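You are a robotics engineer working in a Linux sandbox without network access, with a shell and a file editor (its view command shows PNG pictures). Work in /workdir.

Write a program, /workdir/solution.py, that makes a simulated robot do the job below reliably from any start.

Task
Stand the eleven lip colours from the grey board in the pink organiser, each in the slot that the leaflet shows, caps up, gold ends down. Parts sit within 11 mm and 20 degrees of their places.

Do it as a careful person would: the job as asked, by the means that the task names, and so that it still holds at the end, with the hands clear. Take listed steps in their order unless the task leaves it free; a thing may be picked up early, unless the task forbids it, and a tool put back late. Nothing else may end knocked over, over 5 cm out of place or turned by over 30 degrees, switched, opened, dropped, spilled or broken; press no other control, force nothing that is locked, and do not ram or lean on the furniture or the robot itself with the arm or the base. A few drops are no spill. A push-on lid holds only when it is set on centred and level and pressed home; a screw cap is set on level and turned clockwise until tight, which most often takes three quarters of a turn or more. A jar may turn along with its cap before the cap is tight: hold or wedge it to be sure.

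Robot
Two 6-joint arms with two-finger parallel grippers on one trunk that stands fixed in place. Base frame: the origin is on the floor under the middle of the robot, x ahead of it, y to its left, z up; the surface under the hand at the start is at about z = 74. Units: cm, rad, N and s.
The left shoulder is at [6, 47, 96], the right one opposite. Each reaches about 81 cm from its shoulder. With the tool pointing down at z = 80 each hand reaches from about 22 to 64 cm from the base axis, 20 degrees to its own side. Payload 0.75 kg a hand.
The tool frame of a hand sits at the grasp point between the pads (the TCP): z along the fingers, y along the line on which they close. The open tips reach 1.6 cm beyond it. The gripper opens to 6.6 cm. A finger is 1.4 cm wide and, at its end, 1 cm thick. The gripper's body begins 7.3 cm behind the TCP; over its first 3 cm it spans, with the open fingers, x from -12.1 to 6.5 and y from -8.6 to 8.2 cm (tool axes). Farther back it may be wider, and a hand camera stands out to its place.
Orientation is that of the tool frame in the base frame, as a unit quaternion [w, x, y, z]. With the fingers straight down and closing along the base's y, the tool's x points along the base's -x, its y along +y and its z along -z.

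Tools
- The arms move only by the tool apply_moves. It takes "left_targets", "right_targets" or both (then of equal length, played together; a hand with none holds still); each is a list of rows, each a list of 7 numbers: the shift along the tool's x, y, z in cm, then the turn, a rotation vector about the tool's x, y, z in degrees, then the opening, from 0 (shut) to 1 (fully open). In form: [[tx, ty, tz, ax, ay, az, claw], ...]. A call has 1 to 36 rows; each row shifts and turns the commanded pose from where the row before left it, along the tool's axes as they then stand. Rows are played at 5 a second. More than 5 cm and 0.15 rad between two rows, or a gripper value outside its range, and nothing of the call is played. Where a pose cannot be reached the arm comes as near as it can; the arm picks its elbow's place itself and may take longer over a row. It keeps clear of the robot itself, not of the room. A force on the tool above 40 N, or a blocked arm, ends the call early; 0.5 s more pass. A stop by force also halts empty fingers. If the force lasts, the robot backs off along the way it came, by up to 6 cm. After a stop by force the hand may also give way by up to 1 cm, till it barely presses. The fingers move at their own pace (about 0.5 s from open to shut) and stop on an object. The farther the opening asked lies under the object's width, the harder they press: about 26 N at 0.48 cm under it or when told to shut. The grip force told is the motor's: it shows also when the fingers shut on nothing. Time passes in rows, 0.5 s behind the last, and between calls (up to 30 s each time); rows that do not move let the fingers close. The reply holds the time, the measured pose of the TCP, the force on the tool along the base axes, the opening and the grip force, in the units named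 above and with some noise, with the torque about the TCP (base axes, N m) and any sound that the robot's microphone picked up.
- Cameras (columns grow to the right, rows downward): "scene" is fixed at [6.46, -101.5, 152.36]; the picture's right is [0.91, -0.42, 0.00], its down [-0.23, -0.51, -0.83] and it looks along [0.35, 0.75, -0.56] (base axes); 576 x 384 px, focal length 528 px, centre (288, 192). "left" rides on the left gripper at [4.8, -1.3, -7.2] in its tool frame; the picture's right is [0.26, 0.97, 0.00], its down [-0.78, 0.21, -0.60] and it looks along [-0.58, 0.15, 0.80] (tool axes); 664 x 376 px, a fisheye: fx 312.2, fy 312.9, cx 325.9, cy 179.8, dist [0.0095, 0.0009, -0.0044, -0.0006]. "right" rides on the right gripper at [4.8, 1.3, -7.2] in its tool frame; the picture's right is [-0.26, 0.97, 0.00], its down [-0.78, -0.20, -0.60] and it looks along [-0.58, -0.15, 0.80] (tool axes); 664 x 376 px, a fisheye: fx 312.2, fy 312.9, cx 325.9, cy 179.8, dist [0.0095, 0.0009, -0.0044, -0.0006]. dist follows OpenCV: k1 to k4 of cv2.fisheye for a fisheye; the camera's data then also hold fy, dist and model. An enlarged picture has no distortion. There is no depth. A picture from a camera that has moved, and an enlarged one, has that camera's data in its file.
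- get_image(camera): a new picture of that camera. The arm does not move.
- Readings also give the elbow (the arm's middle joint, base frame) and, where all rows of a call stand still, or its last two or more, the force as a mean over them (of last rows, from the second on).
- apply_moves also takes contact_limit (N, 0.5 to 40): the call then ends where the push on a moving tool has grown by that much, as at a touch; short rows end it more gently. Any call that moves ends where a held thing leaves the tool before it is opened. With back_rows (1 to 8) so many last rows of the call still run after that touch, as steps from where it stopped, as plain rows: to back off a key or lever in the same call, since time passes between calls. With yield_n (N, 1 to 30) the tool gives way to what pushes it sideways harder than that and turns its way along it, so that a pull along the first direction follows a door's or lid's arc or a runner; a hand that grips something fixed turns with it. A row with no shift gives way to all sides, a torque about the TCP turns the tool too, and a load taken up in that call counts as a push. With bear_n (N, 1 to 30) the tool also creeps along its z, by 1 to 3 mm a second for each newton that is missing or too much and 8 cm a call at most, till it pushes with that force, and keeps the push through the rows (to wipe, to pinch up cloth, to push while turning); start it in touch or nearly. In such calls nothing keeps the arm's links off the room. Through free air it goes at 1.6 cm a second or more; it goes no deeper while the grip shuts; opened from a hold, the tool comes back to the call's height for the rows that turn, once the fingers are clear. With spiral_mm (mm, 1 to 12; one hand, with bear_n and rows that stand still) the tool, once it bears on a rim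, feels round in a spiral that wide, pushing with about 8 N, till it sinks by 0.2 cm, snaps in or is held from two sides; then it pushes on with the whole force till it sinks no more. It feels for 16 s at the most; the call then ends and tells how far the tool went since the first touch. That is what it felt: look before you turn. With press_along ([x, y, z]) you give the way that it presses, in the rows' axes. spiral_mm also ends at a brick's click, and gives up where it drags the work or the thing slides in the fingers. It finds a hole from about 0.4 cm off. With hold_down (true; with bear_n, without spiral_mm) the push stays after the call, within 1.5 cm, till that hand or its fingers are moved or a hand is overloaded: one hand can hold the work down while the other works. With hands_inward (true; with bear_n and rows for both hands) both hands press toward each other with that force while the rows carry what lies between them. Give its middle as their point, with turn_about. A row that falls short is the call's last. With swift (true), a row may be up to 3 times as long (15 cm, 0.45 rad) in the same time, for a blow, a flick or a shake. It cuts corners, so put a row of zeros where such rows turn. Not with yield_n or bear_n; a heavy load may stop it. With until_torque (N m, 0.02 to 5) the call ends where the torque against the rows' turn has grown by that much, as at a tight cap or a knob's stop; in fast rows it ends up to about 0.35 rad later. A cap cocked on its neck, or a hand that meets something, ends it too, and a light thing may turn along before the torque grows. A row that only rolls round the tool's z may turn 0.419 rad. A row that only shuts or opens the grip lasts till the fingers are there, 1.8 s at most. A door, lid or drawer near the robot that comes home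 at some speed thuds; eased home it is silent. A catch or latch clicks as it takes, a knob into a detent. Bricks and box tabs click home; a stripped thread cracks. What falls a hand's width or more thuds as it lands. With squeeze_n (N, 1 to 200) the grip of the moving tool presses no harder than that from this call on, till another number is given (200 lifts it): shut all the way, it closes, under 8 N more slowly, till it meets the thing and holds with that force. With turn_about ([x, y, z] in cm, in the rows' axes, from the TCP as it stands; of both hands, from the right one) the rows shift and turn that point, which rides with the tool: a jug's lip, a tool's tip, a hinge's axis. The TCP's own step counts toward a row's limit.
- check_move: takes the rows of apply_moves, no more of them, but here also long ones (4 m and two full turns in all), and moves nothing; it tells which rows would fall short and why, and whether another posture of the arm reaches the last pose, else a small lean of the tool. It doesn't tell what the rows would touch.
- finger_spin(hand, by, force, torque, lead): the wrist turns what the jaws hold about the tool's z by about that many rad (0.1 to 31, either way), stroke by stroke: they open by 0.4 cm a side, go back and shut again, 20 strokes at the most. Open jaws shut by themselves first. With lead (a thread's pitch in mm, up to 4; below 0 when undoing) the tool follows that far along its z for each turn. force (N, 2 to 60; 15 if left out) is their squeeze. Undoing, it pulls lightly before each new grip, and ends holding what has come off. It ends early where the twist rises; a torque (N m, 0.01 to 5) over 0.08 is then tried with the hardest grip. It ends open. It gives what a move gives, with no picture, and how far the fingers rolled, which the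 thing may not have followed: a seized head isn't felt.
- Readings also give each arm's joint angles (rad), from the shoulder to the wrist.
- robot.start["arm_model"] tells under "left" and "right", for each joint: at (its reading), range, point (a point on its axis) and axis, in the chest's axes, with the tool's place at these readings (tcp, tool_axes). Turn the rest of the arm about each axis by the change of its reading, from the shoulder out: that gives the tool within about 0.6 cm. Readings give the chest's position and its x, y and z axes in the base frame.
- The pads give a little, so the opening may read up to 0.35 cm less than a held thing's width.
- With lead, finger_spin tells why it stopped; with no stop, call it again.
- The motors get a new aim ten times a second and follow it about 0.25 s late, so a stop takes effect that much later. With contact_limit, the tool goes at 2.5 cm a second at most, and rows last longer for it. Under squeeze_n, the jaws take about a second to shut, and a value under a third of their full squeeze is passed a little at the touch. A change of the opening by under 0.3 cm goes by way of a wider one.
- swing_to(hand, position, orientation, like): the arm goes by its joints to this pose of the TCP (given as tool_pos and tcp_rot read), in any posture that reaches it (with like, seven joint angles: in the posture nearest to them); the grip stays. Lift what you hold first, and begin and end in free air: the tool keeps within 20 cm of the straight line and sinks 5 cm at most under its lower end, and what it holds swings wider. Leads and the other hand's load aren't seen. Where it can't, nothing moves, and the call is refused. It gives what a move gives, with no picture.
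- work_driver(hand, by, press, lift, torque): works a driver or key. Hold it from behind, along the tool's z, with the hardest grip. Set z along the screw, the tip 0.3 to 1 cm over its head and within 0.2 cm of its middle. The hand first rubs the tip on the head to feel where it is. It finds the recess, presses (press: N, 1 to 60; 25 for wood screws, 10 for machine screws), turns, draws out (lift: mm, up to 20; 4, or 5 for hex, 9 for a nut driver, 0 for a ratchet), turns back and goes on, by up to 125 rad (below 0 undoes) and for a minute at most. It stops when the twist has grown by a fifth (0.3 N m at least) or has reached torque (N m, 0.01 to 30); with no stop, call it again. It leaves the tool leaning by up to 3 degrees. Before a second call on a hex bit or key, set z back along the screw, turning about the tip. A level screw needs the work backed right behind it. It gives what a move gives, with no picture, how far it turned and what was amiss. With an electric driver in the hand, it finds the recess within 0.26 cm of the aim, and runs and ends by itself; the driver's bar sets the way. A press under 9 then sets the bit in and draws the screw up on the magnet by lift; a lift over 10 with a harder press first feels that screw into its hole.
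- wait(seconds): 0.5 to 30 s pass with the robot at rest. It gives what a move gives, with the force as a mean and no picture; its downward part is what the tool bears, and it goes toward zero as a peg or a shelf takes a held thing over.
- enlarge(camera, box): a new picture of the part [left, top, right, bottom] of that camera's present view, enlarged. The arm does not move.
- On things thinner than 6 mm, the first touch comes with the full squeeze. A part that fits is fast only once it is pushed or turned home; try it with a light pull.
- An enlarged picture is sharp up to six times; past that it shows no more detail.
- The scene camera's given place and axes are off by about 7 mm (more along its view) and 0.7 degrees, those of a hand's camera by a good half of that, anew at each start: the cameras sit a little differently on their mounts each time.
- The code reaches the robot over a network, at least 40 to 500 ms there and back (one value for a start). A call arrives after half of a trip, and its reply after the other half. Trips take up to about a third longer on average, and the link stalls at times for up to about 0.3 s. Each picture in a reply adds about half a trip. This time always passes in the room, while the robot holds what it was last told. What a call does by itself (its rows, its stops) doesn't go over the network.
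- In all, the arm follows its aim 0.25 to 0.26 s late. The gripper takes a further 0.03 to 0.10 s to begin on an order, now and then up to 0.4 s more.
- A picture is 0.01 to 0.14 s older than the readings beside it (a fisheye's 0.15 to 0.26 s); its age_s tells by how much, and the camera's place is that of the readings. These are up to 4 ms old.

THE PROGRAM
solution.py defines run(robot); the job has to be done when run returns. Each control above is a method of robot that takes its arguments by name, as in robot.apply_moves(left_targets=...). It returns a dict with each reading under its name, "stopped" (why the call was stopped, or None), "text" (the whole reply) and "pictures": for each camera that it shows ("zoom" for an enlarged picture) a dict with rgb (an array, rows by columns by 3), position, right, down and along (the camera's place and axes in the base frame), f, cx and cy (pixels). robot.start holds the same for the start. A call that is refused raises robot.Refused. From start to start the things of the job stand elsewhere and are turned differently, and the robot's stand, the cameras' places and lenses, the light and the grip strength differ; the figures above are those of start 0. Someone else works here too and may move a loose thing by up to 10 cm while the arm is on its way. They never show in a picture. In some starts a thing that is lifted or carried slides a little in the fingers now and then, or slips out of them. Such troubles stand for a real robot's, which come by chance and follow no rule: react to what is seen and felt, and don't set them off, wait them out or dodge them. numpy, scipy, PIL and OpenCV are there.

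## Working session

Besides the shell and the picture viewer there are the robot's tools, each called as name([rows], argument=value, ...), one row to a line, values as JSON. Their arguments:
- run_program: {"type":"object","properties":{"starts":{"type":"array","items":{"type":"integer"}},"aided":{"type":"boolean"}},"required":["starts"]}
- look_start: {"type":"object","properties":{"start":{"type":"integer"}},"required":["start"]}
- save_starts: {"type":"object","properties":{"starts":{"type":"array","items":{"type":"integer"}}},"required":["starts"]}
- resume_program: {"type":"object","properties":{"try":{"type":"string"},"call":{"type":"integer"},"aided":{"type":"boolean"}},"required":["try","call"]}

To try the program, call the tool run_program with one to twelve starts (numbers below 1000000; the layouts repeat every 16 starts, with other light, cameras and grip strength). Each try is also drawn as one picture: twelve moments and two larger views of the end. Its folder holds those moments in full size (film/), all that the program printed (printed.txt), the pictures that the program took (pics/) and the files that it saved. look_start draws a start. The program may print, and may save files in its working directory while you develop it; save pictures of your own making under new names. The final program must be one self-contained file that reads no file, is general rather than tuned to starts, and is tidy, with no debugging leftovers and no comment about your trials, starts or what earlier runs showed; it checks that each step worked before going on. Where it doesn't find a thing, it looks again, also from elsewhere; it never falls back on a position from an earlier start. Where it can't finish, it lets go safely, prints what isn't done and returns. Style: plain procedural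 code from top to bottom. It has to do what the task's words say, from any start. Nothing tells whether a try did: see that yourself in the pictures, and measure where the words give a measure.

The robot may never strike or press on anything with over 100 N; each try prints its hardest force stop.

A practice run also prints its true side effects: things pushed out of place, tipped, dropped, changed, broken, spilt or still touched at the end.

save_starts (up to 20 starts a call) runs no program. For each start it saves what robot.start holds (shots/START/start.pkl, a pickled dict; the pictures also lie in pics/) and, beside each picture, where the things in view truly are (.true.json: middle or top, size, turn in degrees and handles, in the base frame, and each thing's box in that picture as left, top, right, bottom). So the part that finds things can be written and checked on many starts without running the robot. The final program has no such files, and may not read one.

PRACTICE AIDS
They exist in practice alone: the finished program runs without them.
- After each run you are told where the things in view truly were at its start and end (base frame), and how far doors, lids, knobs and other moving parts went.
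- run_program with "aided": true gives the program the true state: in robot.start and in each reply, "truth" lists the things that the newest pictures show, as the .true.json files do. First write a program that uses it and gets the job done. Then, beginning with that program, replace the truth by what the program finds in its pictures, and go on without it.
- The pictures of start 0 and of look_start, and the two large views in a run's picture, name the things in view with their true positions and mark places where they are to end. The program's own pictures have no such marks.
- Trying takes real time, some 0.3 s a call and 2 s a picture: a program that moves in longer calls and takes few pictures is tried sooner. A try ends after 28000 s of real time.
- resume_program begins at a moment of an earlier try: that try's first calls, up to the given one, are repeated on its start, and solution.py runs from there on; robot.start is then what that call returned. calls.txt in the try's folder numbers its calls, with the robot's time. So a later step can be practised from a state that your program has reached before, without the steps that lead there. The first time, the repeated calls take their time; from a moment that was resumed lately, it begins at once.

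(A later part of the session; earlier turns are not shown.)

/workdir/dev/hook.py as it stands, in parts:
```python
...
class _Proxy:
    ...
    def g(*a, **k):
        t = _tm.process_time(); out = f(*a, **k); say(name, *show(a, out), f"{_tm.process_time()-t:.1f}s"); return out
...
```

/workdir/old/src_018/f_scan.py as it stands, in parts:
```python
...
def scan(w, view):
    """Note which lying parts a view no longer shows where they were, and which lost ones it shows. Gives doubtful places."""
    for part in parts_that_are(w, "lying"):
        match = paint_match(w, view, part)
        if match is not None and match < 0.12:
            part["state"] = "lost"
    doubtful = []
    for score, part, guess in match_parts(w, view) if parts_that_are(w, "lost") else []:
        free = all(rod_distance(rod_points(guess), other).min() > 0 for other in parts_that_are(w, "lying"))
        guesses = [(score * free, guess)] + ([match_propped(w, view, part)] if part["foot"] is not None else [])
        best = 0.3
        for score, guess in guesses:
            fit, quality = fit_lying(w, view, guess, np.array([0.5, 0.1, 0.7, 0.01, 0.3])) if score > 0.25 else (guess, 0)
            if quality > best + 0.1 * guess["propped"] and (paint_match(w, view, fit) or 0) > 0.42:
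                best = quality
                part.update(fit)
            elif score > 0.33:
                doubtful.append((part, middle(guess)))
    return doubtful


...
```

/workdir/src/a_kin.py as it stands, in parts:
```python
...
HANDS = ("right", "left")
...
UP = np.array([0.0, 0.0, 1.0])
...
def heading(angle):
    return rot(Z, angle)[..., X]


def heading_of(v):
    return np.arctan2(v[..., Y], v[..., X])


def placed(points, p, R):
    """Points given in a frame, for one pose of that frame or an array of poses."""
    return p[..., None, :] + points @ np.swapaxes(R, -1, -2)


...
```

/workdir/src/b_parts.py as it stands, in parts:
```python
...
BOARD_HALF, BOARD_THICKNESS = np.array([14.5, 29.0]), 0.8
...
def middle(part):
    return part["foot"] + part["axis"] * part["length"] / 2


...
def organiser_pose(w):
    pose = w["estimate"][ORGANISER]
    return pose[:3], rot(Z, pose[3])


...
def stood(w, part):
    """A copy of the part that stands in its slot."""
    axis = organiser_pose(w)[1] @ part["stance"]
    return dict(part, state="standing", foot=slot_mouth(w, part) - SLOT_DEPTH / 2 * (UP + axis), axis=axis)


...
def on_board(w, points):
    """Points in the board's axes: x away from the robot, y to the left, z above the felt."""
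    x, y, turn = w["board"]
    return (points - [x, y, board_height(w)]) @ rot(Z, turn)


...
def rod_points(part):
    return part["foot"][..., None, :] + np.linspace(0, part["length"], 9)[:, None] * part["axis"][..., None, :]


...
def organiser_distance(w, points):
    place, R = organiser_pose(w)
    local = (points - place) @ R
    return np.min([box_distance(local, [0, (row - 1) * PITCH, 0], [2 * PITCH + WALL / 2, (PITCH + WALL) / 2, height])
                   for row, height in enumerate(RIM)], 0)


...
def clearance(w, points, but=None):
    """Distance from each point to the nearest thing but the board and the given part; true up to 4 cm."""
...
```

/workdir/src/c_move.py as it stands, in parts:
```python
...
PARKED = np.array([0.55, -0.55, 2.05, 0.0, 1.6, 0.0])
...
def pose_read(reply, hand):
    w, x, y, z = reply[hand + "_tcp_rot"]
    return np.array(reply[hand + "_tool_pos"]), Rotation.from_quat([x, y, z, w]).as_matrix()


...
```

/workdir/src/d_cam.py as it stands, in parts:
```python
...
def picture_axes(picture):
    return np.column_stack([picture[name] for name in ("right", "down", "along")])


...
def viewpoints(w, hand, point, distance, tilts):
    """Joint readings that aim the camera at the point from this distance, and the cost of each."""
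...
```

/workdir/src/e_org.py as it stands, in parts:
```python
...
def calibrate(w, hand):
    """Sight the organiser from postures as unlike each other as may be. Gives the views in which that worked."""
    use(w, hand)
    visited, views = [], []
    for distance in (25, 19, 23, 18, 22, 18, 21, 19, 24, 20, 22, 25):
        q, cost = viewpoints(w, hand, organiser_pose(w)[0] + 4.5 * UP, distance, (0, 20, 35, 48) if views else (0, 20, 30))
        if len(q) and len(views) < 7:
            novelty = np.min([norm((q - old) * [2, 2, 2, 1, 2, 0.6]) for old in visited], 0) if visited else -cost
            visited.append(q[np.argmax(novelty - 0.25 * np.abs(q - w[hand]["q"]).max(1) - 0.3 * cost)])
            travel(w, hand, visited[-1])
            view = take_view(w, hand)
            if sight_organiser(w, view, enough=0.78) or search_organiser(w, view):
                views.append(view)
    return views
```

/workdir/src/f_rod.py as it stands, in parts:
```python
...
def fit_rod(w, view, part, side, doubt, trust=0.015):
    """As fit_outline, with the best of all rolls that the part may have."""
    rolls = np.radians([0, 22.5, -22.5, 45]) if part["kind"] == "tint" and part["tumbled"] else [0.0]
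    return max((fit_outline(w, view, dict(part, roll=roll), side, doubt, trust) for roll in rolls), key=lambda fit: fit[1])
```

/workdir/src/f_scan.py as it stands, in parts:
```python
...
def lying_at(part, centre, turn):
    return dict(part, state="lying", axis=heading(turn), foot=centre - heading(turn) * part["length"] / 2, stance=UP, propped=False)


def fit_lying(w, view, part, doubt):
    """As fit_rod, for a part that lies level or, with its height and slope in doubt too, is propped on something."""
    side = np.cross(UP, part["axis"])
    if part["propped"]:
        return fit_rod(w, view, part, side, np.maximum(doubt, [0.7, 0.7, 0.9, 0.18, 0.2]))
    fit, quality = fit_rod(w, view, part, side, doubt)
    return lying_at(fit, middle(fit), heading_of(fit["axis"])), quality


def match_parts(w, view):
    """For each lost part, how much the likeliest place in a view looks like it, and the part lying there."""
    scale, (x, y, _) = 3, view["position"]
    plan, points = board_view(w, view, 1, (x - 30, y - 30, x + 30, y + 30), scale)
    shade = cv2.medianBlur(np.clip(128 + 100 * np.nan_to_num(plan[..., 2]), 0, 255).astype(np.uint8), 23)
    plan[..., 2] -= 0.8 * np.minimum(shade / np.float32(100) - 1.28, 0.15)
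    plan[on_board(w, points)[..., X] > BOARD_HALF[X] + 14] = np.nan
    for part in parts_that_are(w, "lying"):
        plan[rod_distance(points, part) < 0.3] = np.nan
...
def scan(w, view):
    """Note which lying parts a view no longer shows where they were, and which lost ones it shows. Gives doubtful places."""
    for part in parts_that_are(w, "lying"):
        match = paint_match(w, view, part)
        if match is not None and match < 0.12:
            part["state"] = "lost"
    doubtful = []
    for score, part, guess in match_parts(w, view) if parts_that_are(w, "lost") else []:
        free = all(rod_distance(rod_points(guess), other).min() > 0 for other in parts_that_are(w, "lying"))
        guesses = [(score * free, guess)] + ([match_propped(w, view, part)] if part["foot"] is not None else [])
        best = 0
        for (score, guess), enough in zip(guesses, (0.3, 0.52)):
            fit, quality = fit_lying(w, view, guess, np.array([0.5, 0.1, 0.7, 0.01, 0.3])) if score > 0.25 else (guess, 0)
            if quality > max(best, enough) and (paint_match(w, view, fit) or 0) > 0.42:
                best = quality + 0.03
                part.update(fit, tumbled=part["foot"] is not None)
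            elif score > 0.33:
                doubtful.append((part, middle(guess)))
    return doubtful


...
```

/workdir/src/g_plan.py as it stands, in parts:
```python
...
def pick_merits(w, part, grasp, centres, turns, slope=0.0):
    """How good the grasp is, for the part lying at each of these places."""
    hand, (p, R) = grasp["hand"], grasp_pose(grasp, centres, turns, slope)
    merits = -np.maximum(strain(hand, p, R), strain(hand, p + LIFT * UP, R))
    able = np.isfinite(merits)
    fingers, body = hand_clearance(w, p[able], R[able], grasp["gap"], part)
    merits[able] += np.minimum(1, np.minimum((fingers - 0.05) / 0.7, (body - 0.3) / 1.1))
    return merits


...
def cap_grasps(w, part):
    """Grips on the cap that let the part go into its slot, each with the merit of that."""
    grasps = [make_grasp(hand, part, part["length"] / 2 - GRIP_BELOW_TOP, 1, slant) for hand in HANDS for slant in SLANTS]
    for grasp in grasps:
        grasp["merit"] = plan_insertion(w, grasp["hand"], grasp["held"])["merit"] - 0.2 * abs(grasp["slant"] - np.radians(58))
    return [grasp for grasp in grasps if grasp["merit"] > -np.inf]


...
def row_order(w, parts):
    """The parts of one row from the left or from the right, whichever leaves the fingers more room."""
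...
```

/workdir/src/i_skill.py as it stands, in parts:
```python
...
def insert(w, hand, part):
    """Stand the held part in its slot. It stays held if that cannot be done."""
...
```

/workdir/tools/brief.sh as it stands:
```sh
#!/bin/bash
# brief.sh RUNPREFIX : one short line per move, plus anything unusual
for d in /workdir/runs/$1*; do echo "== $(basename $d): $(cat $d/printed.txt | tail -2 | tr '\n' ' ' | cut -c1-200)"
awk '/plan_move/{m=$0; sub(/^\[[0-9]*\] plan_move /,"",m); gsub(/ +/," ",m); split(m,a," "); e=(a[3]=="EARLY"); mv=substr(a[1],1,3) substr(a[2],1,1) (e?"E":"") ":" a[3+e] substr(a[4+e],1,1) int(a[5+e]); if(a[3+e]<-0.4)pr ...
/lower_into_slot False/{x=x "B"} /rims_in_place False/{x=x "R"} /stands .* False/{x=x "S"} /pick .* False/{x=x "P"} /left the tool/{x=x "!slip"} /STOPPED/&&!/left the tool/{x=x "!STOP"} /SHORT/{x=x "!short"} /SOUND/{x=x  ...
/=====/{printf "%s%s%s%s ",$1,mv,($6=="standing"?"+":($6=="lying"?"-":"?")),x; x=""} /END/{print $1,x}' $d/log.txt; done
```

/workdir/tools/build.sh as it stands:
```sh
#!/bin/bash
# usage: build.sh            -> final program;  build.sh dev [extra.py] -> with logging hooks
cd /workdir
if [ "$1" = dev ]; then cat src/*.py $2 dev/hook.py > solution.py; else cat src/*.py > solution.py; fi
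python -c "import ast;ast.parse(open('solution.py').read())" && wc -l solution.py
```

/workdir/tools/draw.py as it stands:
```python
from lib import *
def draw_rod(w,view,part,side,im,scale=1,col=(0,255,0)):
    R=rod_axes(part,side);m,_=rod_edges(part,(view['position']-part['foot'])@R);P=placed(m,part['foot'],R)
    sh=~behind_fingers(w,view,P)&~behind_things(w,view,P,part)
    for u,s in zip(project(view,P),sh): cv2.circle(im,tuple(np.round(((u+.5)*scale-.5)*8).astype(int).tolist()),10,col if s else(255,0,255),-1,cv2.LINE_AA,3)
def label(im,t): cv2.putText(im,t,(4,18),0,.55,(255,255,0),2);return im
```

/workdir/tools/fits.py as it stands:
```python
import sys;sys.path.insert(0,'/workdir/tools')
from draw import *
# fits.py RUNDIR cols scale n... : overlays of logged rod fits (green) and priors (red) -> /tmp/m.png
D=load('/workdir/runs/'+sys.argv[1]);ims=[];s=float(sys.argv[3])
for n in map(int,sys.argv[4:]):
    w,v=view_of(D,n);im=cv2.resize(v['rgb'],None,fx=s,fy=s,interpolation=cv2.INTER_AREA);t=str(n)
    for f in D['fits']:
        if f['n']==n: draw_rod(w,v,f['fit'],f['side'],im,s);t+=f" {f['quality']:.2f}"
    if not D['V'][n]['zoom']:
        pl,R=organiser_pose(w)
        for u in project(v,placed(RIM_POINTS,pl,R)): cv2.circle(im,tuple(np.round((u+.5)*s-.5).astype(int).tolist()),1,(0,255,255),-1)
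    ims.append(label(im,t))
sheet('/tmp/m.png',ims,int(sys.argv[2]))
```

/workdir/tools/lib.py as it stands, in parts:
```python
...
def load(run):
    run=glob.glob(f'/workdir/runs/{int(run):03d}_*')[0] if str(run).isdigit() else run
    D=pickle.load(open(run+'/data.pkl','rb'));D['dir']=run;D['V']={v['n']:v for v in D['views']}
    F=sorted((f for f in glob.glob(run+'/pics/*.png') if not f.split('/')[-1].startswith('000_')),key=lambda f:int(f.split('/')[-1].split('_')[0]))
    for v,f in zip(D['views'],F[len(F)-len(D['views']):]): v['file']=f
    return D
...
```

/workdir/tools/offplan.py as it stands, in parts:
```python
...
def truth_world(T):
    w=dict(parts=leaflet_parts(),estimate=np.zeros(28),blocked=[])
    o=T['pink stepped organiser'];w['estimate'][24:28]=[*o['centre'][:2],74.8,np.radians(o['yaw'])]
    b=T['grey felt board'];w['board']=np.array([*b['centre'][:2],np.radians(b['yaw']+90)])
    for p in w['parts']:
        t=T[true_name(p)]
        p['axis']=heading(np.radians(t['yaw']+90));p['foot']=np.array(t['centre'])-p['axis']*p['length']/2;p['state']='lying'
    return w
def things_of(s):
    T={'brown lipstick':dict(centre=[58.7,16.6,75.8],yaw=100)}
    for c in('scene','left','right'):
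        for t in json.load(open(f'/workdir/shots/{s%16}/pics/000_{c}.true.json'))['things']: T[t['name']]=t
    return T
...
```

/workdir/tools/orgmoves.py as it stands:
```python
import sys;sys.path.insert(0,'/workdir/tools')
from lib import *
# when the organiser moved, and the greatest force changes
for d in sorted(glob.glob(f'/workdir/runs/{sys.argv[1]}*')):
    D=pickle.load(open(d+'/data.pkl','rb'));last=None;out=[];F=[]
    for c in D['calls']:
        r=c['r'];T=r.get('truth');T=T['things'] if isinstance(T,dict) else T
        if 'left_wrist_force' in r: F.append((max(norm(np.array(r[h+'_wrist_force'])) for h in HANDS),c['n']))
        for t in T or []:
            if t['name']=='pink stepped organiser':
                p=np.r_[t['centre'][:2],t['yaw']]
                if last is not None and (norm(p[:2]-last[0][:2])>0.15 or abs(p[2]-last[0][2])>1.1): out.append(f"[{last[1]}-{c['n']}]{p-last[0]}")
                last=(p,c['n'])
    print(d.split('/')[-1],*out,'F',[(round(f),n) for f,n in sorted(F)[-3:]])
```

```bash
cd /workdir && grep "fit_rod teal" runs/019_start57/log.txt | head -12 | cut -c1-150; python tools/fits.py 019_start57 3 0.6 85 88 91 94 && cp /tmp/m.png /tmp/m1.png; grep -h -E "fit_rod .* tint (held|standing)" runs/019_start57/log.txt | awk '{printf "%s%s:%s=%.2f ", $1,substr($3,1,3),$5,$6}'
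```

```text
[51] fit_rod teal tint lying 0.67 top [ 0.19  0.   -0.19] foot [ 0.27 -0.   -0.19] T [ 0.   -0.04 -0.  ] 0.4s
[55] fit_rod teal tint lying 0.73 top [-0.03  0.04 -0.08] foot [ 0.05  0.04 -0.08] T [-0.08 -0.04  0.04] 0.8s
[64] fit_rod teal tint held 0.68 top [ 0.03 -0.06 -0.  ] foot [ 0.06 -0.03 -0.  ] T [ 0.   -0.02  0.04] 0.5s
[85] fit_rod teal tint lying 0.67 top [-1.36 -0.01 -0.08] foot [ 0.97 -0.01  0.23] T [0.05 0.05 0.09] 0.6s
[88] fit_rod teal tint lying-roll22 0.45 top [ 0.72 -0.15 -0.73] foot [-0.91 -0.16 -0.58] T [-0.28  0.63 -0.06] 3.3s
[91] fit_rod teal tint lying 0.72 top [-0.14 -0.   -0.01] foot [-0.47 -0.    0.  ] T [-0.05  0.11  0.1 ] 1.5s
[94] fit_rod teal tint lying-roll22 0.47 top [ 0.05 -0.1  -0.45] foot [-0.   -0.11 -0.45] T [-0.25  0.52 -0.01] 2.3s
[102] fit_rod teal tint held-roll22 0.66 top [-0.   -0.59  0.33] foot [-0.    0.91  0.46] T [-0.03 -0.01 -0.2 ] 2.5s
[106] fit_rod teal tint held-roll22 0.64 top [ 0.   -0.01  0.04] foot [-0.    0.18  0.05] T [ 0.24 -0.13 -0.08] 3.5s
[114] fit_rod teal tint held-roll22 0.66 top [ 0. -0.  0.] foot [0.   0.11 0.  ] T [ 0.02  0.01 -0.13] 2.0s
[117] fit_rod teal tint standing 0.72 top [-0.55  0.01 -0.24] foot [ 0.19 -0.03 -0.21] T [ 0.14 -0.07 -0.23] 2.2s
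[304] fit_rod teal tint standing 0.73 top [-0.35 -0.04  0.04] foot [-0.19 -0.07  0.04] T [ 0.02 -0.01  0.04] 0.9s
[64]tea:held=0.68 [102]tea:held-roll22=0.66 [106]tea:held-roll22=0.64 [114]tea:held-roll22=0.66 [117]tea:standing=0.72 [142]pin:held=0.69 [160]pin:held=0.70 [164]pin:held=0.69 [171]pin:held=0.67 [174]pin:standing=0.77 [186]ora:held=0.73 [227]ora:held=0.70 [231]ora:held=0.64 [237]ora:held=0.63 [240]ora:standing=0.74 [251]blu:held=0.68 [284]blu:held=0.67 [288]blu:held=0.66 [294]blu:held=0.67 [297]blu:standing=0.77 [301]blu:standing=0.70 [302]ora:standing=0.70 [303]pin:standing=0.78 [304]tea:standing=0.73 
```

View /tmp/m1.png

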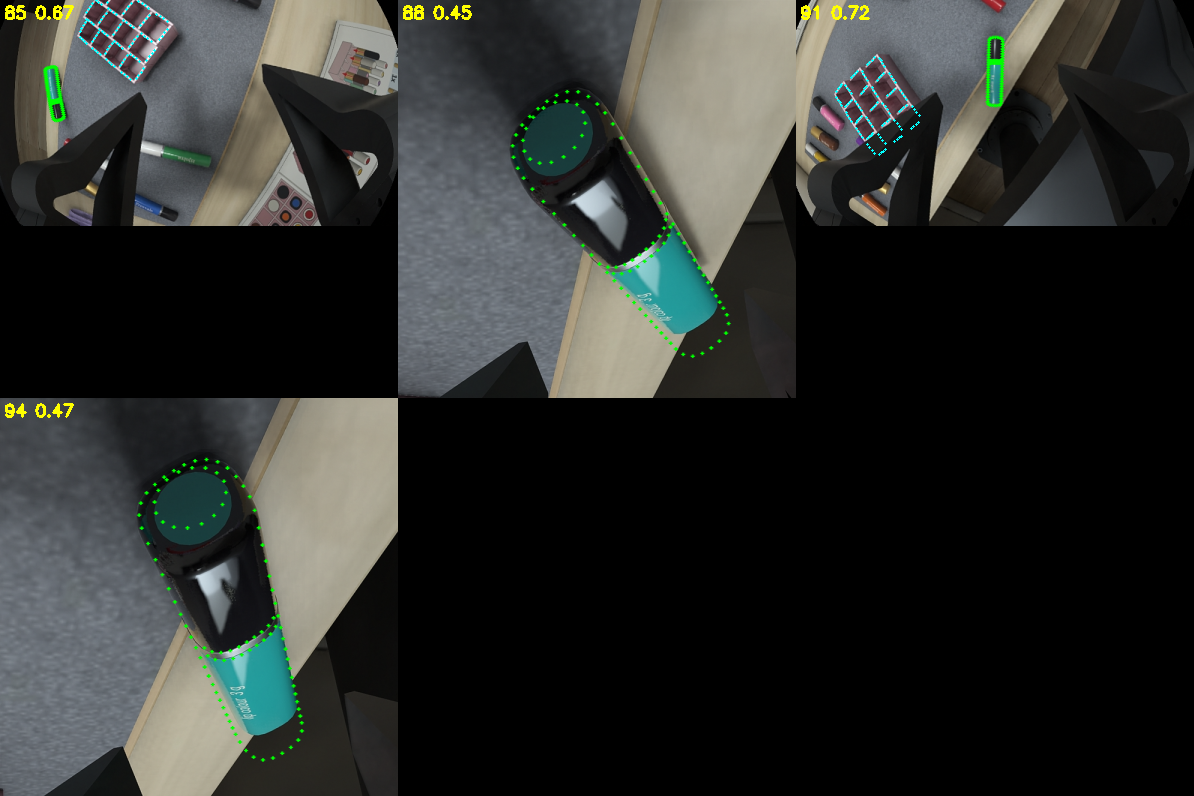

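```bash
cd /workdir && python - <<'E'
def sub(f,a,b):
    s=open(f).read(); assert s.count(a)==1,(f,a,s.count(a)); open(f,'w').write(s.replace(a,b))
F='src/f_scan.py'
s=open(F).read();a=s.index('def fit_lying(');b=s.index('def match_parts(')
open(F,'w').write(s[:a]+'''def fit_lying(w, view, part, doubt):
    """As fit_rod, for a part that lies level or, with its height and slope in doubt too, is propped on something."""
    side = np.cross(UP, part["axis"])
    best = (part, 0)
    if not part["propped"]:
        fit, quality = fit_rod(w, view, part, side, doubt)
        best = (lying_at(fit, middle(fit), heading_of(fit["axis"])), quality)
    if part["propped"] or (part["tumbled"] and best[1] < 0.55):
        fit, quality = fit_rod(w, view, dict(part, propped=True), side, np.maximum(doubt, [0.7, 0.7, 0.9, 0.18, 0.2]))
        if quality > max(best[1] + 0.05, 0.5):
            best = (fit, quality)
    return best


'''+s[b:])
sub(F,'''        best = 0
        for (score, guess), enough in zip(guesses, (0.3, 0.52)):
''','''        best = 0.3
        for score, guess in guesses:
''')
sub(F,'if quality > max(best, enough) and','if quality > best and')
sub('src/g_plan.py','''    merits[able] += np.minimum(1, np.minimum((fingers - 0.05) / 0.7, (body - 0.3) / 1.1))
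''','''    if grasp["twist"]:  # the part must not strike another as it swings
        swung = placed(rod_points(grasp["held"]), p[able], R[able])
        fingers = np.minimum(fingers, clearance(w, swung, part).min(-1) - part["radius"] - 0.4)
    merits[able] += np.minimum(1, np.minimum((fingers - 0.05) / 0.7, (body - 0.3) / 1.1))
''')
E
cat > tools/offmoved.py <<'E'
import sys;sys.path.insert(0,'/workdir/tools')
from offplan import *
import lib
# organiser shifted by someone: are all slots still to be reached, and are there views for calibration?
rng=np.random.default_rng(int(sys.argv[1]));st=pickle.load(open('/workdir/shots/0/start.pkl','rb'))
for k in range(int(sys.argv[2])):
    s=rng.integers(16);w=truth_world(things_of(s));e0=w['estimate'].copy()
    for h in HANDS:
        p,R=pose_read(st,h);w[h]=dict(camera_axes=R.T@picture_axes(st['pictures'][h]),held=None,gap=6.6,q=PARKED)
    for _ in range(300):
        w['estimate']=e0.copy();w['estimate'][24:26]+=rng.uniform(5,10)*heading(rng.uniform(0,7))[:2];w['estimate'][27]+=rng.normal(0,.15)
        if min(organiser_distance(w,rod_points(p)).min() for p in w['parts'])>1.2 and (np.abs(on_board(w,organiser_pose(w)[0]))[:2]<BOARD_HALF-1).all(): break
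    else: continue
    nv=[min(len(viewpoints(w,h,organiser_pose(w)[0]+4.5*UP,d,(0,20,35,48))[0]) for d in (18,25)) for h in HANDS];out=[]
    for row in(2,1,0):
        for part in row_order(w,[p for p in w['parts'] if p['row']==row]):
            m=max([-9]+[g['merit'] for g in cap_grasps(w,part)]);part.update(stood(w,part))
            if m<0.2: out.append(f"{part['name'][:3]}{m:.1f}")
    print(s,w['estimate'][24:26].round(0),round(np.degrees(w['estimate'][27])),nv,*out,flush=True)
E
(timeout 500 python tools/offmoved.py 1 45 > /tmp/a.txt & timeout 500 python tools/offplan.py 9 10 13 2 > /tmp/b.txt; wait); cat /tmp/b.txt; cat /tmp/a.txt | tr '\n' ';'
```

```text
9 55s n=5 yel[l.4> L.7 s75 b-90] pin[r~.3> R.6 s45 b0 l6 d1.3]
10 43s n=5 pin[l~.2> R.3 s55 b-82 l11 d1.3] ora[l.4> R.5 s55 b-90 l11 d1.3] bro[L.2 s65 b100 l11 d1.3]
13 52s n=7 yel[l.3> R.8 s55 b40] pin[l~.3>.5> R.6 s45 b0 l6 d1.3] ora[l.4> L.4 s55 b-90 l11 d1.3]
2 38s n=7 EARLY pin.0> yel[l.4>.7> L.9 s75 b-50] pin[l.0> r.3> R.4 s45 b90 l11 d1.3] ora[L.3 s75 b-82 l11 d1.3]
7 [42. -3.] -20 [156, 117];8 [ 50. -17.] -1 [192, 5];13 [ 48. -14.] -3 [192, 19];12 [ 43. -11.] 173 [194, 54];15 [42. 10.] 1 [66, 192];12 [56. -4.] 163 [72, 39];10 [ 38. -11.] 84 [225, 66];13 [ 42. -13.] -29 [212, 38];6 [54. -7.] -148 [103, 37];13 [50. -8.] -28 [149, 33];9 [ 40. -17.] -27 [259, 17];9 [ 49. -13.] -28 [186, 21];4 [46. -3.] 127 [129, 85];3 [49.  4.] 5 [75, 116];11 [48.  3.] -177 [78, 128];2 [ 47. -14.] -39 [189, 22];2 [ 39. -11.] -50 [225, 56];6 [ 46. -18.] -159 [217, 16];3 [47.  2.] -8 [97, 121];9 [ 35. -17.] -19 [270, 31];14 [ 43. -12.] -108 [206, 48];12 [56. -4.] 179 [72, 40] blu-0.1;11 [46.  6.] -173 [78, 155];4 [40. -7.] 132 [190, 89] pin-0.2 ora0.2;5 [49. -0.] 18 [96, 82];6 [ 41. -11.] -142 [208, 60];15 [40.  7.] 5 [96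, 183];7 [53. -1.] -23 [83, 55];8 [ 55. -19.] -14 [155, 2];12 [55. -2.] 166 [69, 43];7 [58.  0.] -12 [45, 36];2 [ 52. -10.] -38 [147, 21];14 [34. -3.] -118 [179, 133];0 [48. -6.] -171 [147, 65];14 [46. -6.] -119 [158, 83];14 [ 37. -12.] -127 [229, 67];2 [ 51. -14.] -44 [175, 16];0 [ 49. -12.] -158 [177, 33];12 [ 47. -12.] 171 [190, 33];7 [57. -0.] -14 [46, 38];15 [38.  9.] -2 [89, 208];8 [ 51. -18.] -12 [185, 3];3 [47. -4.] 3 [139, 79];4 [36. -5.] 122 [188, 122];6 [ 53. -10.] -149 [125, 26];
```

```bash
cd /workdir && sed -i 's/for distance in (25, 19, 23, 18, 22, 18, 21, 19, 24, 20, 22, 25):/for distance in (25, 19, 23, 18, 22, 18, 21, 19, 24, 20, 25, 27, 29, 31):/' src/e_org.py && tools/build.sh dev
```

```text
1860 solution.py
```

run_program(starts=[66,68,74,76,77,73,65,67], aided=true)

```text
start 66: the program ran to its end; ended at 926 s after 474 calls; force stops 0; side effects: none; picture: runs/020_start66/film.png
truly, at the start (base frame, cm): pink stepped organiser middle [44.4, -7.2, 77.7], turned -42.0 degrees; red lip gloss middle [43.0, -27.2, 75.7], turned -97.0 degrees; yellow lip gloss middle [56.7, 14.4, 75.7], turned -84.0 degrees; purple lip gloss middle [42.9, 3.0, 75.7], turned 81.0 degrees; green lip gloss middle [56.3, -21.6, 75.7], turned 94.0 degrees; blue lip tint middle [55.5, -33.2, 75.7], turned -101.0 degrees; orange lip tint middle [42.7, 14.8, 75.7], turned -101.0 degrees; pink lip tint middle [56.9, 2.6, 75.7], turned -93.0 degrees; teal lip tint middle [41.9, -21.2, 75.7], turned -80.0 degrees; black lipstick middle [43.2, 8.8, 75.8], turned -86.0 degrees; white lipstick middle [41.3, -33.5, 75.8], turned 77.0 degrees; brown lipstick middle [56.4, 8.4, 75.8], turned 100.0 degrees; white washing basket middle [57.5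, 39.0, 78.5], turned 180.0 degrees; lilac t-shirt middle [59.8, 39.8, 78.8]; grey felt board middle [49.3, -9.3, 74.4], turned -91.0 degrees
truly, at the end (base frame, cm): pink stepped organiser middle [44.5, -7.1, 77.7], turned -42.0 degrees; red lip gloss middle [43.2, -2.3, 82.9], turned -79.0 degrees; yellow lip gloss middle [45.4, -4.2, 82.9], turned -71.0 degrees; purple lip gloss middle [47.3, -5.9, 82.9], turned -80.0 degrees; green lip gloss middle [49.3, -7.7, 82.9], turned -20.0 degrees; blue lip tint middle [41.6, -4.3, 80.8], turned -132.0 degrees; orange lip tint middle [43.6, -6.1, 80.8], turned -123.0 degrees; pink lip tint middle [45.5, -7.9, 80.8], turned 35.0 degrees; teal lip tint middle [47.5, -9.8, 80.8], turned -35.0 degrees; black lipstick middle [39.6, -6.6, 78.9], turned -72.0 degrees; white lipstick middle [41.6, -8.1, 78.9], turned -4.0 degrees; brown lipstick middle [45.5, -11.7, 78.9], turned -23.0 degrees
All eleven lip colours stand in their slots.

start 68: the program ran to its end; ended at 1822 s after 854 calls; force stops 0; side effects: none; picture: runs/020_start68/film.png
truly, at the start (base frame, cm): pink stepped organiser middle [41.8, -0.5, 77.7], turned 133.0 degrees; red lip gloss middle [42.7, -21.1, 75.7], turned -98.0 degrees; yellow lip gloss middle [57.4, 20.1, 75.7], turned -85.0 degrees; purple lip gloss middle [43.3, 9.1, 75.7], turned 80.0 degrees; green lip gloss middle [56.1, -15.9, 75.7], turned 93.0 degrees; blue lip tint middle [55.0, -27.4, 75.7], turned -102.0 degrees; orange lip tint middle [43.4, 20.9, 75.7], turned -102.0 degrees; pink lip tint middle [57.3, 8.3, 75.7], turned -94.0 degrees; teal lip tint middle [41.7, -15.1, 75.7], turned -81.0 degrees; black lipstick middle [43.8, 14.9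, 75.8], turned -87.0 degrees; white lipstick middle [40.8, -27.3, 75.8], turned 76.0 degrees; brown lipstick middle [57.0, 14.1, 75.8], turned 99.0 degrees; grey felt board middle [49.4, -3.4, 74.4], turned -92.0 degrees; lilac t-shirt middle [59.8, 44.8, 78.8]; white washing basket middle [57.5, 44.0, 78.5], turned 180.0 degrees
truly, at the end (base frame, cm): pink stepped organiser middle [41.9, -0.5, 77.7], turned 133.0 degrees; red lip gloss middle [42.8, -5.1, 82.9], turned 32.0 degrees; yellow lip gloss middle [41.0, -3.3, 82.9], turned -105.0 degrees; purple lip gloss middle [39.0, -1.4, 82.9], turned -179.0 degrees; green lip gloss middle [37.3, 0.4, 82.9], turned -99.0 degrees; blue lip tint middle [44.4, -3.6, 80.8], turned -145.0 degrees; orange lip tint middle [42.7, -1.8, 80.8], turned -146.0 degrees; pink lip tint middle [40.8, 0.5, 80.8], turned 137.0 degrees; teal lip tint middle [38.9, 2.2, 80.8], turned 133.0 degrees; black lipstick middle [46.6, -1.6, 78.9], turned 163.0 degrees; white lipstick middle [43.0, -25.2, 75.8], turned -120.0 degrees; brown lipstick middle [41.0, 4.3, 78.9], turned 143.0 degrees
Not in the organiser: white lipstick

start 74: the program ran to its end; ended at 1004 s after 513 calls; force stops 0; side effects: none; picture: runs/020_start74/film.png
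truly, at the start (base frame, cm): pink stepped organiser middle [46.8, -9.8, 77.7], turned 87.0 degrees; red lip gloss middle [40.1, -26.9, 75.7], turned -95.0 degrees; yellow lip gloss middle [52.7, 15.0, 75.7], turned -82.0 degrees; purple lip gloss middle [39.2, 3.3, 75.7], turned 83.0 degrees; green lip gloss middle [53.2, -21.0, 75.7], turned 96.0 degrees; blue lip tint middle [52.8, -32.6, 75.7], turned -99.0 degrees; orange lip tint middle [38.7, 15.1, 75.7], turned -99.0 degrees; pink lip tint middle [53.2, 3.2, 75.7], turned -91.0 degrees; teal lip tint middle [38.8, -20.9, 75.7], turned -78.0 degrees; black lipstick middle [39.3, 9.1, 75.8], turned -84.0 degrees; white lipstick middle [38.6, -33.2, 75.8], turned 79.0 degrees; brown lipstick middle [52.5, 9.0, 75.8], turned 102.0 degrees; grey felt board middle [45.9, -8.8, 74.4], turned -89.0 degrees; organiser leaflet middle [77.1, -3.5, 87.3], turned -89.0 degrees
truly, at the end (base frame, cm): pink stepped organiser middle [47.0, -9.8, 77.7], turned 88.0 degrees; red lip gloss middle [44.1, -13.9, 82.9], turned 39.0 degrees; yellow lip gloss middle [44.0, -11.3, 82.9], turned 37.0 degrees; purple lip gloss middle [44.2, -8.4, 82.9], turned 27.0 degrees; green lip gloss middle [44.6, -5.7, 82.9], turned 23.0 degrees; blue lip tint middle [46.7, -13.9, 80.8], turned -2.0 degrees; orange lip tint middle [46.7, -11.2, 80.8], turned -2.0 degrees; pink lip tint middle [46.8, -8.6, 80.8], turned -1.0 degrees; teal lip tint middle [47.0, -5.7, 80.8], turned 177.0 degrees; black lipstick middle [49.4, -14.0, 78.9], turned 26.0 degrees; white lipstick middle [49.5, -11.3, 78.9], turned 32.0 degrees; brown lipstick middle [49.7, -6.0, 78.9], turned 178.0 degrees
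All eleven lip colours stand in their slots.

start 76: the program ran to its end; ended at 1016 s after 484 calls; force stops 0; side effects: none; picture: runs/020_start76/film.png
truly, at the start (base frame, cm): pink stepped organiser middle [51.2, -6.9, 77.7], turned 172.0 degrees; red lip gloss middle [38.0, -25.7, 75.7], turned -93.0 degrees; yellow lip gloss middle [49.1, 16.6, 75.7], turned -80.0 degrees; purple lip gloss middle [36.0, 4.4, 75.7], turned 85.0 degrees; green lip gloss middle [50.9, -19.3, 75.7], turned 98.0 degrees; blue lip tint middle [50.9, -31.0, 75.7], turned -97.0 degrees; orange lip tint middle [35.1, 16.2, 75.7], turned -97.0 degrees; pink lip tint middle [50.0, 4.8, 75.7], turned -89.0 degrees; teal lip tint middle [36.5, -19.8, 75.7], turned -76.0 degrees; black lipstick middle [36.0, 10.2, 75.8], turned -82.0 degrees; white lipstick middle [36.7, -32.1, 75.8], turned 81.0 degrees; brown lipstick middle [49.2, 10.6, 75.8], turned 104.0 degrees; grey felt board middle [43.2, -7.5, 74.4], turned -87.0 degrees; white washing basket middle [52.5, 39.0, 78.5], turned -180.0 degrees; lilac t-shirt middle [54.7, 39.8, 78.8]
truly, at the end (base frame, cm): pink stepped organiser middle [51.2, -6.9, 77.7], turned 172.0 degrees; red lip gloss middle [54.8, -10.4, 82.9], turned -107.0 degrees; yellow lip gloss middle [52.1, -9.7, 82.9], turned -109.0 degrees; purple lip gloss middle [49.5, -9.5, 82.9], turned -120.0 degrees; green lip gloss middle [46.8, -9.0, 82.9], turned -118.0 degrees; blue lip tint middle [54.9, -7.7, 80.8], turned -107.0 degrees; orange lip tint middle [52.5, -7.4, 80.8], turned -104.0 degrees; pink lip tint middle [49.8, -6.8, 80.8], turned -10.0 degrees; teal lip tint middle [47.1, -6.6, 80.8], turned -98.0 degrees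; black lipstick middle [55.7, -4.9, 78.9], turned -160.0 degrees; white lipstick middle [52.9, -4.4, 78.9], turned -150.0 degrees; brown lipstick middle [47.6, -3.7, 78.9], turned 172.0 degrees; white washing basket middle [52.5, 39.0, 78.5], turned -180.0 degrees; lilac t-shirt middle [54.7, 39.8, 78.8]; folded lilac t-shirt middle [46.9, -58.4, 76.9], turned -89.0 degrees
All eleven lip colours stand in their slots.

start 77: the program ran to its end; ended at 1039 s after 520 calls; force stops 0; side effects: none; picture: runs/020_start77/film.png
truly, at the start (base frame, cm): pink stepped organiser middle [43.0, -7.9, 77.7], turned -21.0 degrees; red lip gloss middle [46.6, -27.3, 75.7], turned -98.0 degrees; yellow lip gloss middle [60.7, 14.1, 75.7], turned -85.0 degrees; purple lip gloss middle [46.8, 2.9, 75.7], turned 80.0 degrees; green lip gloss middle [60.0, -21.9, 75.7], turned 93.0 degrees; blue lip tint middle [59.1, -33.5, 75.7], turned -102.0 degrees; orange lip tint middle [46.7, 14.7, 75.7], turned -102.0 degrees; pink lip tint middle [60.8, 2.3, 75.7], turned -94.0 degrees; teal lip tint middle [45.6, -21.3, 75.7], turned -81.0 degrees; black lipstick middle [47.2, 8.7, 75.8], turned -87.0 degrees; white lipstick middle [44.9, -33.6, 75.8], turned 76.0 degrees; brown lipstick middle [60.4, 8.1, 75.8], turned 99.0 degrees; grey felt board middle [53.1, -9.5, 74.4], turned -92.0 degrees
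truly, at the end (base frame, cm): pink stepped organiser middle [43.0, -7.9, 77.7], turned -20.0 degrees; red lip gloss middle [39.9, -3.9, 82.9], turned -14.0 degrees; yellow lip gloss middle [42.7, -5.1, 82.9], turned 1.0 degrees; purple lip gloss middle [45.2, -5.9, 82.9], turned -112.0 degrees; green lip gloss middle [47.6, -6.7, 82.9], turned 17.0 degrees; blue lip tint middle [39.3, -6.4, 80.8], turned -112.0 degrees; orange lip tint middle [41.7, -7.2, 80.8], turned -111.0 degrees; pink lip tint middle [44.3, -8.2, 80.8], turned -20.0 degrees; teal lip tint middle [46.7, -9.1, 80.8], turned -20.0 degrees; black lipstick middle [38.2, -9.0, 78.9], turned -136.0 degrees; white lipstick middle [40.7, -9.9, 78.9], turned 20.0 degrees; brown lipstick middle [45.8, -11.9, 78.9], turned -13.0 degrees
All eleven lip colours stand in their slots.

start 73: the program ran to its end; ended at 966 s after 414 calls; force stops 0; side effects: none; picture: runs/020_start73/film.png
truly, at the start (base frame, cm): pink stepped organiser middle [39.6, -12.3, 77.7], turned -24.0 degrees; red lip gloss middle [36.6, -32.3, 75.7], turned -99.0 degrees; yellow lip gloss middle [51.7, 8.8, 75.7], turned -86.0 degrees; purple lip gloss middle [37.5, -2.2, 75.7], turned 79.0 degrees; green lip gloss middle [50.1, -27.2, 75.7], turned 92.0 degrees; blue lip tint middle [48.9, -38.8, 75.7], turned -103.0 degrees; orange lip tint middle [37.7, 9.7, 75.7], turned -103.0 degrees; pink lip tint middle [51.5, -3.0, 75.7], turned -95.0 degrees; teal lip tint middle [35.7, -26.3, 75.7], turned -82.0 degrees; black lipstick middle [38.0, 3.6, 75.8], turned -88.0 degrees; white lipstick middle [34.7, -38.6, 75.8], turned 75.0 degrees; brown lipstick middle [51.2, 2.8, 75.8], turned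 98.0 degrees; grey felt board middle [43.5, -14.7, 74.4], turned -93.0 degrees; lilac t-shirt middle [54.8, 34.8, 78.8]; white washing basket middle [52.5, 34.0, 78.5], turned 180.0 degrees
truly, at the end (base frame, cm): pink stepped organiser middle [39.7, -12.3, 77.7], turned -24.0 degrees; red lip gloss middle [37.0, -8.1, 82.9], turned -11.0 degrees; yellow lip gloss middle [39.4, -9.4, 82.9], turned -115.0 degrees; purple lip gloss middle [42.0, -10.4, 82.9], turned 26.0 degrees; green lip gloss middle [44.4, -11.4, 82.9], turned 14.0 degrees; blue lip tint middle [35.8, -10.6, 80.8], turned -26.0 degrees; orange lip tint middle [38.6, -11.8, 80.8], turned -26.0 degrees; pink lip tint middle [41.0, -12.7, 80.8], turned -13.0 degrees; teal lip tint middle [43.4, -13.7, 80.8], turned -25.0 degrees; black lipstick middle [35.0, -13.2, 78.9], turned -17.0 degrees; white lipstick middle [37.3, -14.3, 78.9], turned 16.0 degrees; brown lipstick middle [42.3, -16.4, 78.9], turned -13.0 degrees; lilac t-shirt middle [54.8, 34.8, 78.8]; white washing basket middle [52.5, 34.0, 78.5], turned 180.0 degrees; grey felt board middle [43.5, -14.7, 74.4], turned -93.0 degrees
All eleven lip colours stand in their slots.

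start 65: the program ran to its end; ended at 849 s after 420 calls; force stops 0; side effects: none; picture: runs/020_start65/film.png
truly, at the start (base frame, cm): pink stepped organiser middle [32.2, -8.4, 77.7], turned 2.0 degrees; red lip gloss middle [36.8, -30.3, 75.7], turned -100.0 degrees; yellow lip gloss middle [53.0, 10.4, 75.7], turned -87.0 degrees; purple lip gloss middle [38.5, -0.2, 75.7], turned 78.0 degrees; green lip gloss middle [50.4, -25.5, 75.7], turned 91.0 degrees; blue lip tint middle [48.9, -37.1, 75.7], turned -104.0 degrees; orange lip tint middle [39.0, 11.6, 75.7], turned -104.0 degrees; pink lip tint middle [52.5, -1.4, 75.7], turned -96.0 degrees; teal lip tint middle [36.1, -24.2, 75.7], turned -83.0 degrees; black lipstick middle [39.2, 5.6, 75.8], turned -89.0 degrees; white lipstick middle [34.7, -36.5, 75.8], turned 74.0 degrees; brown lipstick middle [52.3, 4.4, 75.8], turned 97.0 degrees; lilac t-shirt middle [54.8, 34.8, 78.8]; white washing basket middle [52.5, 34.0, 78.5], turned 180.0 degrees; grey felt board middle [44.2, -12.8, 74.4], turned -94.0 degrees
truly, at the end (base frame, cm): pink stepped organiser middle [32.2, -8.4, 77.7], turned 2.0 degrees; red lip gloss middle [28.2, -5.7, 82.9], turned 9.0 degrees; yellow lip gloss middle [30.7, -5.7, 82.9], turned 45.0 degrees; purple lip gloss middle [33.4, -5.7, 82.9], turned 43.0 degrees; green lip gloss middle [36.0, -5.6, 82.9], turned 51.0 degrees; blue lip tint middle [28.1, -8.6, 80.8], turned 0.0 degrees; orange lip tint middle [30.9, -8.4, 80.8], turned 10.0 degrees; pink lip tint middle [33.5, -8.3, 80.8], turned 3.0 degrees; teal lip tint middle [36.2, -8.2, 80.8], turned 1.0 degrees; black lipstick middle [28.1, -11.2, 78.9], turned -1.0 degrees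; white lipstick middle [30.9, -11.3, 78.9], turned 42.0 degrees; brown lipstick middle [36.3, -11.0, 78.9], turned 2.0 degrees; lilac t-shirt middle [54.8, 34.8, 78.8]; white washing basket middle [52.5, 34.0, 78.5], turned 180.0 degrees
All eleven lip colours stand in their slots.

start 67: the program ran to its end; ended at 941 s after 434 calls; force stops 0; side effects: none; picture: runs/020_start67/film.png
truly, at the start (base frame, cm): pink stepped organiser middle [53.2, -1.9, 77.7], turned 1.0 degrees; red lip gloss middle [38.0, -17.5, 75.7], turned -96.0 degrees; yellow lip gloss middle [50.8, 24.4, 75.7], turned -83.0 degrees; purple lip gloss middle [37.3, 12.7, 75.7], turned 82.0 degrees; green lip gloss middle [51.2, -11.6, 75.7], turned 95.0 degrees; blue lip tint middle [50.7, -23.2, 75.7], turned -100.0 degrees; orange lip tint middle [36.8, 24.5, 75.7], turned -100.0 degrees; pink lip tint middle [51.3, 12.6, 75.7], turned -92.0 degrees; teal lip tint middle [36.8, -11.5, 75.7], turned -79.0 degrees; black lipstick middle [37.4, 18.5, 75.8], turned -85.0 degrees; white lipstick middle [36.5, -23.8, 75.8], turned 78.0 degrees; brown lipstick middle [50.6, 18.4, 75.8], turned 101.0 degrees; grey felt board middle [43.9, 0.6, 74.4], turned -90.0 degrees; lilac t-shirt middle [54.7, 49.8, 78.8]; white washing basket middle [52.5, 49.0, 78.5], turned -180.0 degrees
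truly, at the end (base frame, cm): pink stepped organiser middle [49.5, 5.8, 77.7], turned -4.0 degrees; red lip gloss middle [45.7, 8.8, 82.9], turned -61.0 degrees; yellow lip gloss middle [48.4, 8.8, 82.9], turned -63.0 degrees; purple lip gloss middle [50.9, 8.3, 82.9], turned -75.0 degrees; green lip gloss middle [53.8, 8.4, 82.9], turned -63.0 degrees; blue lip tint middle [45.5, 6.3, 80.8], turned -94.0 degrees; orange lip tint middle [48.2, 6.2, 80.8], turned -93.0 degrees; pink lip tint middle [50.8, 5.9, 80.8], turned -4.0 degrees; teal lip tint middle [53.5, 5.6, 80.8], turned -9.0 degrees; black lipstick middle [45.4, 3.6, 78.9], turned -68.0 degrees; white lipstick middle [48.1, 3.2, 78.9], turned -5.0 degrees; brown lipstick middle [53.4, 2.9, 78.9], turned -13.0 degrees; folded lilac t-shirt middle [46.9, -48.4, 76.9], turned -89.0 degrees; folded lilac t-shirt middle [48.6, -47.9, 74.9], turned -91.0 degrees; white washing basket middle [52.5, 49.0, 78.5], turned -180.0 degrees; lilac t-shirt middle [54.7, 49.8, 78.8]
All eleven lip colours stand in their slots.
```

```bash
cd /workdir; tools/brief.sh 020 | cut -c1-1100; python tools/orgmoves.py 020 | cut -c1-200
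```

```text
== 020_start65: All eleven lip colours stand in their slots. 
[77]redg:0.98r55+ [92]yelg:0.68l60- [115]yelg:0.97r55+ [129]purg:0.78r90- [153]purg:0.97r55+ [175]greg:0.92r75+ [200]blut:0.97r65+ [204]orat:0.4l120?P [221]orat:0.04l105- [248]orat:0.73r55+ [264]pint:0.58l60- [291]pint:0.67r45+ [316]teat:0.69r45+ [331]blal:0.9l90- [356]blal:0.99r55+ [380]whil:0.86r65+ [405]brol:0.82r45+ [420] 
== 020_start66: All eleven lip colours stand in their slots. 
[76]greg:0.96r65+ [91]pintE:0.03l60- [114]purg:0.98r55+ [129]yelg:0.38l75- [144]yelg:0.72r75- [166]yelg:0.98r55+ [189]redg:0.98r55+ [216]teat:0.81r65+ [232]pint:0.1l45- [248]pint:0.34r45- [275]pint:0.47r45+ [302]orat:0.3l75+ [331]blut:0.64r90-^ [354]blut:0.72r55+ [369]blal:0.89l90- [395]blal:0.98r55+ [420]whil:0.9r45+ [435]brol:0.83l60- [459]brol:0.98r55+ [474] 
== 020_start67: All eleven lip colours stand in their slots. 
[77]greg:0.89r75+ [102]purg:0.96l55+ [116]yelg:0.7l60- [139]yelg:0.95r65+ [164]redg:0.97r55+ [188]teat:0.87r65+ pint:-1.67l120(giveup) [213]pint:0.51l45-U/ [239]pint:0.62r45+ [266]orat:0.62l55+ [304]blut:0.67r75+^ [322]brol:0.53l105- [348]brol:0.98r55+ [374]whil:0.99r55+ [390]blal:0.67l90- [418]blal:0.74l55+ [434] 
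== 020_start68: Not in the organiser: white lipstick 
[78]redg:0.94r65+ [93]yelg:0.63l60- [119]yelg:0.94r55+ [143]purg:0.97l55+ [169]greg:0.94r55+ [184]blut:0.1r60- [212]blut:0.18l45+ [255]orat:0.04l65+^ [283]pint:0.38l60-^ [310]pint:0.61l45+ [326]teat:0.44r120- [350]teat:0.53l45+ [379]blal:0.9l90-^ [407]blal:0.98l55+ [422]whil:0.56r90- [436]whil:0.57r90- [450]whil:0.57r90- [464]whil:0.57r90- [478]whil:0.57r90- [492]whil:0.57r90- [506]whil:0.57r90- [520]whil:0.57r90- [534]whil:0.57r90- [561]brol:0.98l55+ [589]whil:0.57r90- [603]whil:0.57r90- [617]whil:0.57r90- [631]whil:0.57r90- [645]whil:0.57r90- [659]whil:0.57r90- [673]whil:0.57r90- [687]whil:0.57r90- [701]whil:0.57r90- [728]whil:0.57r90- [742]whil:0.57r90- [756]whil:0.57r90- [770]whil:0.57r90- [784]whil:0.57r90- [798]whil:0.57r90- [812]whil:0.57r90- [826]whil:0.57r90- [840]whil:0.57r90- [854] 
== 020_start73: All eleven lip colours stand in their slots. 
[76]redg:0.97r65+ [91]yelg:0.41l75- [113]yelg:0.69l75+ [137]purg:0.97r55+ [160]greg:0.92r75+ [185]blut:0.89r65+ [200]orat:0.62l120- [225]orat:0.77r55+ [240]pint:0.35r75- [265]pint:0.55r45+ [293]teat:0.68r45+ [308]blal:0.9l90- [335]blal:0.98r55+ [349]whil:0.75r90- [374]whil:0.82r45+ [399]brol:0.94r45+ [414] 
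== 020_start74: All eleven lip colours stand in their slots. 
[78]greg:0.95r65+ [106]purg:0.97r55+ [122]yelg:0.71l90- [146]yelg:0.96r55+ [173]redg:0.97r55+ [189]pintE:0.24l105- [205]teat:0.46r45- [209]teat:0.66l65?P [228]teat:0.55r60-/ [243]teat:0.55l120- [268]teat:0.68l65+ [295]pint:0.35r55+ [325]orat:0.37l60-^ [350]orat:0.46r55+ [388]blut:0.68r75+^ [415]brol:0.33l65+ [456]whil:0.73r55+B [471]blal:0.67l90- [498]blal:0.74r55+ [513] 
== 020_start76: All eleven lip colours stand in their slots. 
[77]redg:0.96r55+ [92]yelg:0.81l60- [121]yelg:0.96r55+ [145]purg:0.96r55+ [169]greg:0.94r65+ [195]teat:0.68r75+ [211]pint:0.62l75- [221]pint:0.7l55?!slip [239]pint:0.2r45-/ [266]pint:0.7l55+ [292]orat:0.36l55+ [321]blut:0.13r90-^ [348]blut:0.2l45+ [387]blal:0.95l55+^ [402]whil:0.75r90- [429]whil:0.84l45+ [468]brol:0.99l55+B [484] 
== 020_start77: All eleven lip colours stand in their slots. 
[79]redg:0.97r65+/ [94]yelg:0.39l45- [119]yelg:0.82r55+ [145]purg:0.92l45+ [171]greg:0.96r65+ [200]teat:0.81r65+ [209]pint:0.23l60?P [226]pint:0.3l60-/ [240]pint:0.49l45- [267]pint:0.61r45+ [282]orat:0.37l90- [308]orat:0.44l55+ [336]blut:0.66r90-^ [362]blut:0.73r55+ [378]blal:0.83l90- [382]blal:0.98r55?/P [413]blal:0.79l90-////// [440]blal:0.89r45+ [463]whil:0.96r55+ [478]brol:0.78l45- [505]brol:0.89r45+ [520] 
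020_start65 F [(9, 209), (10, 126), (10, 128)]
020_start66 F [(8, 426), (9, 43), (9, 340)]
020_start67 [15-16][-3.7  7.7 -4. ] F [(9, 17), (10, 307), (10, 313)]
020_start68 F [(10, 324), (10, 13), (10, 321)]
020_start73 F [(10, 188), (10, 382), (10, 92)]
020_start74 [140-141][0.2 0.  1. ] F [(9, 222), (10, 22), (10, 224)]
020_start76 F [(9, 356), (9, 22), (11, 349)]
020_start77 F [(9, 173), (10, 100), (10, 102)]
```

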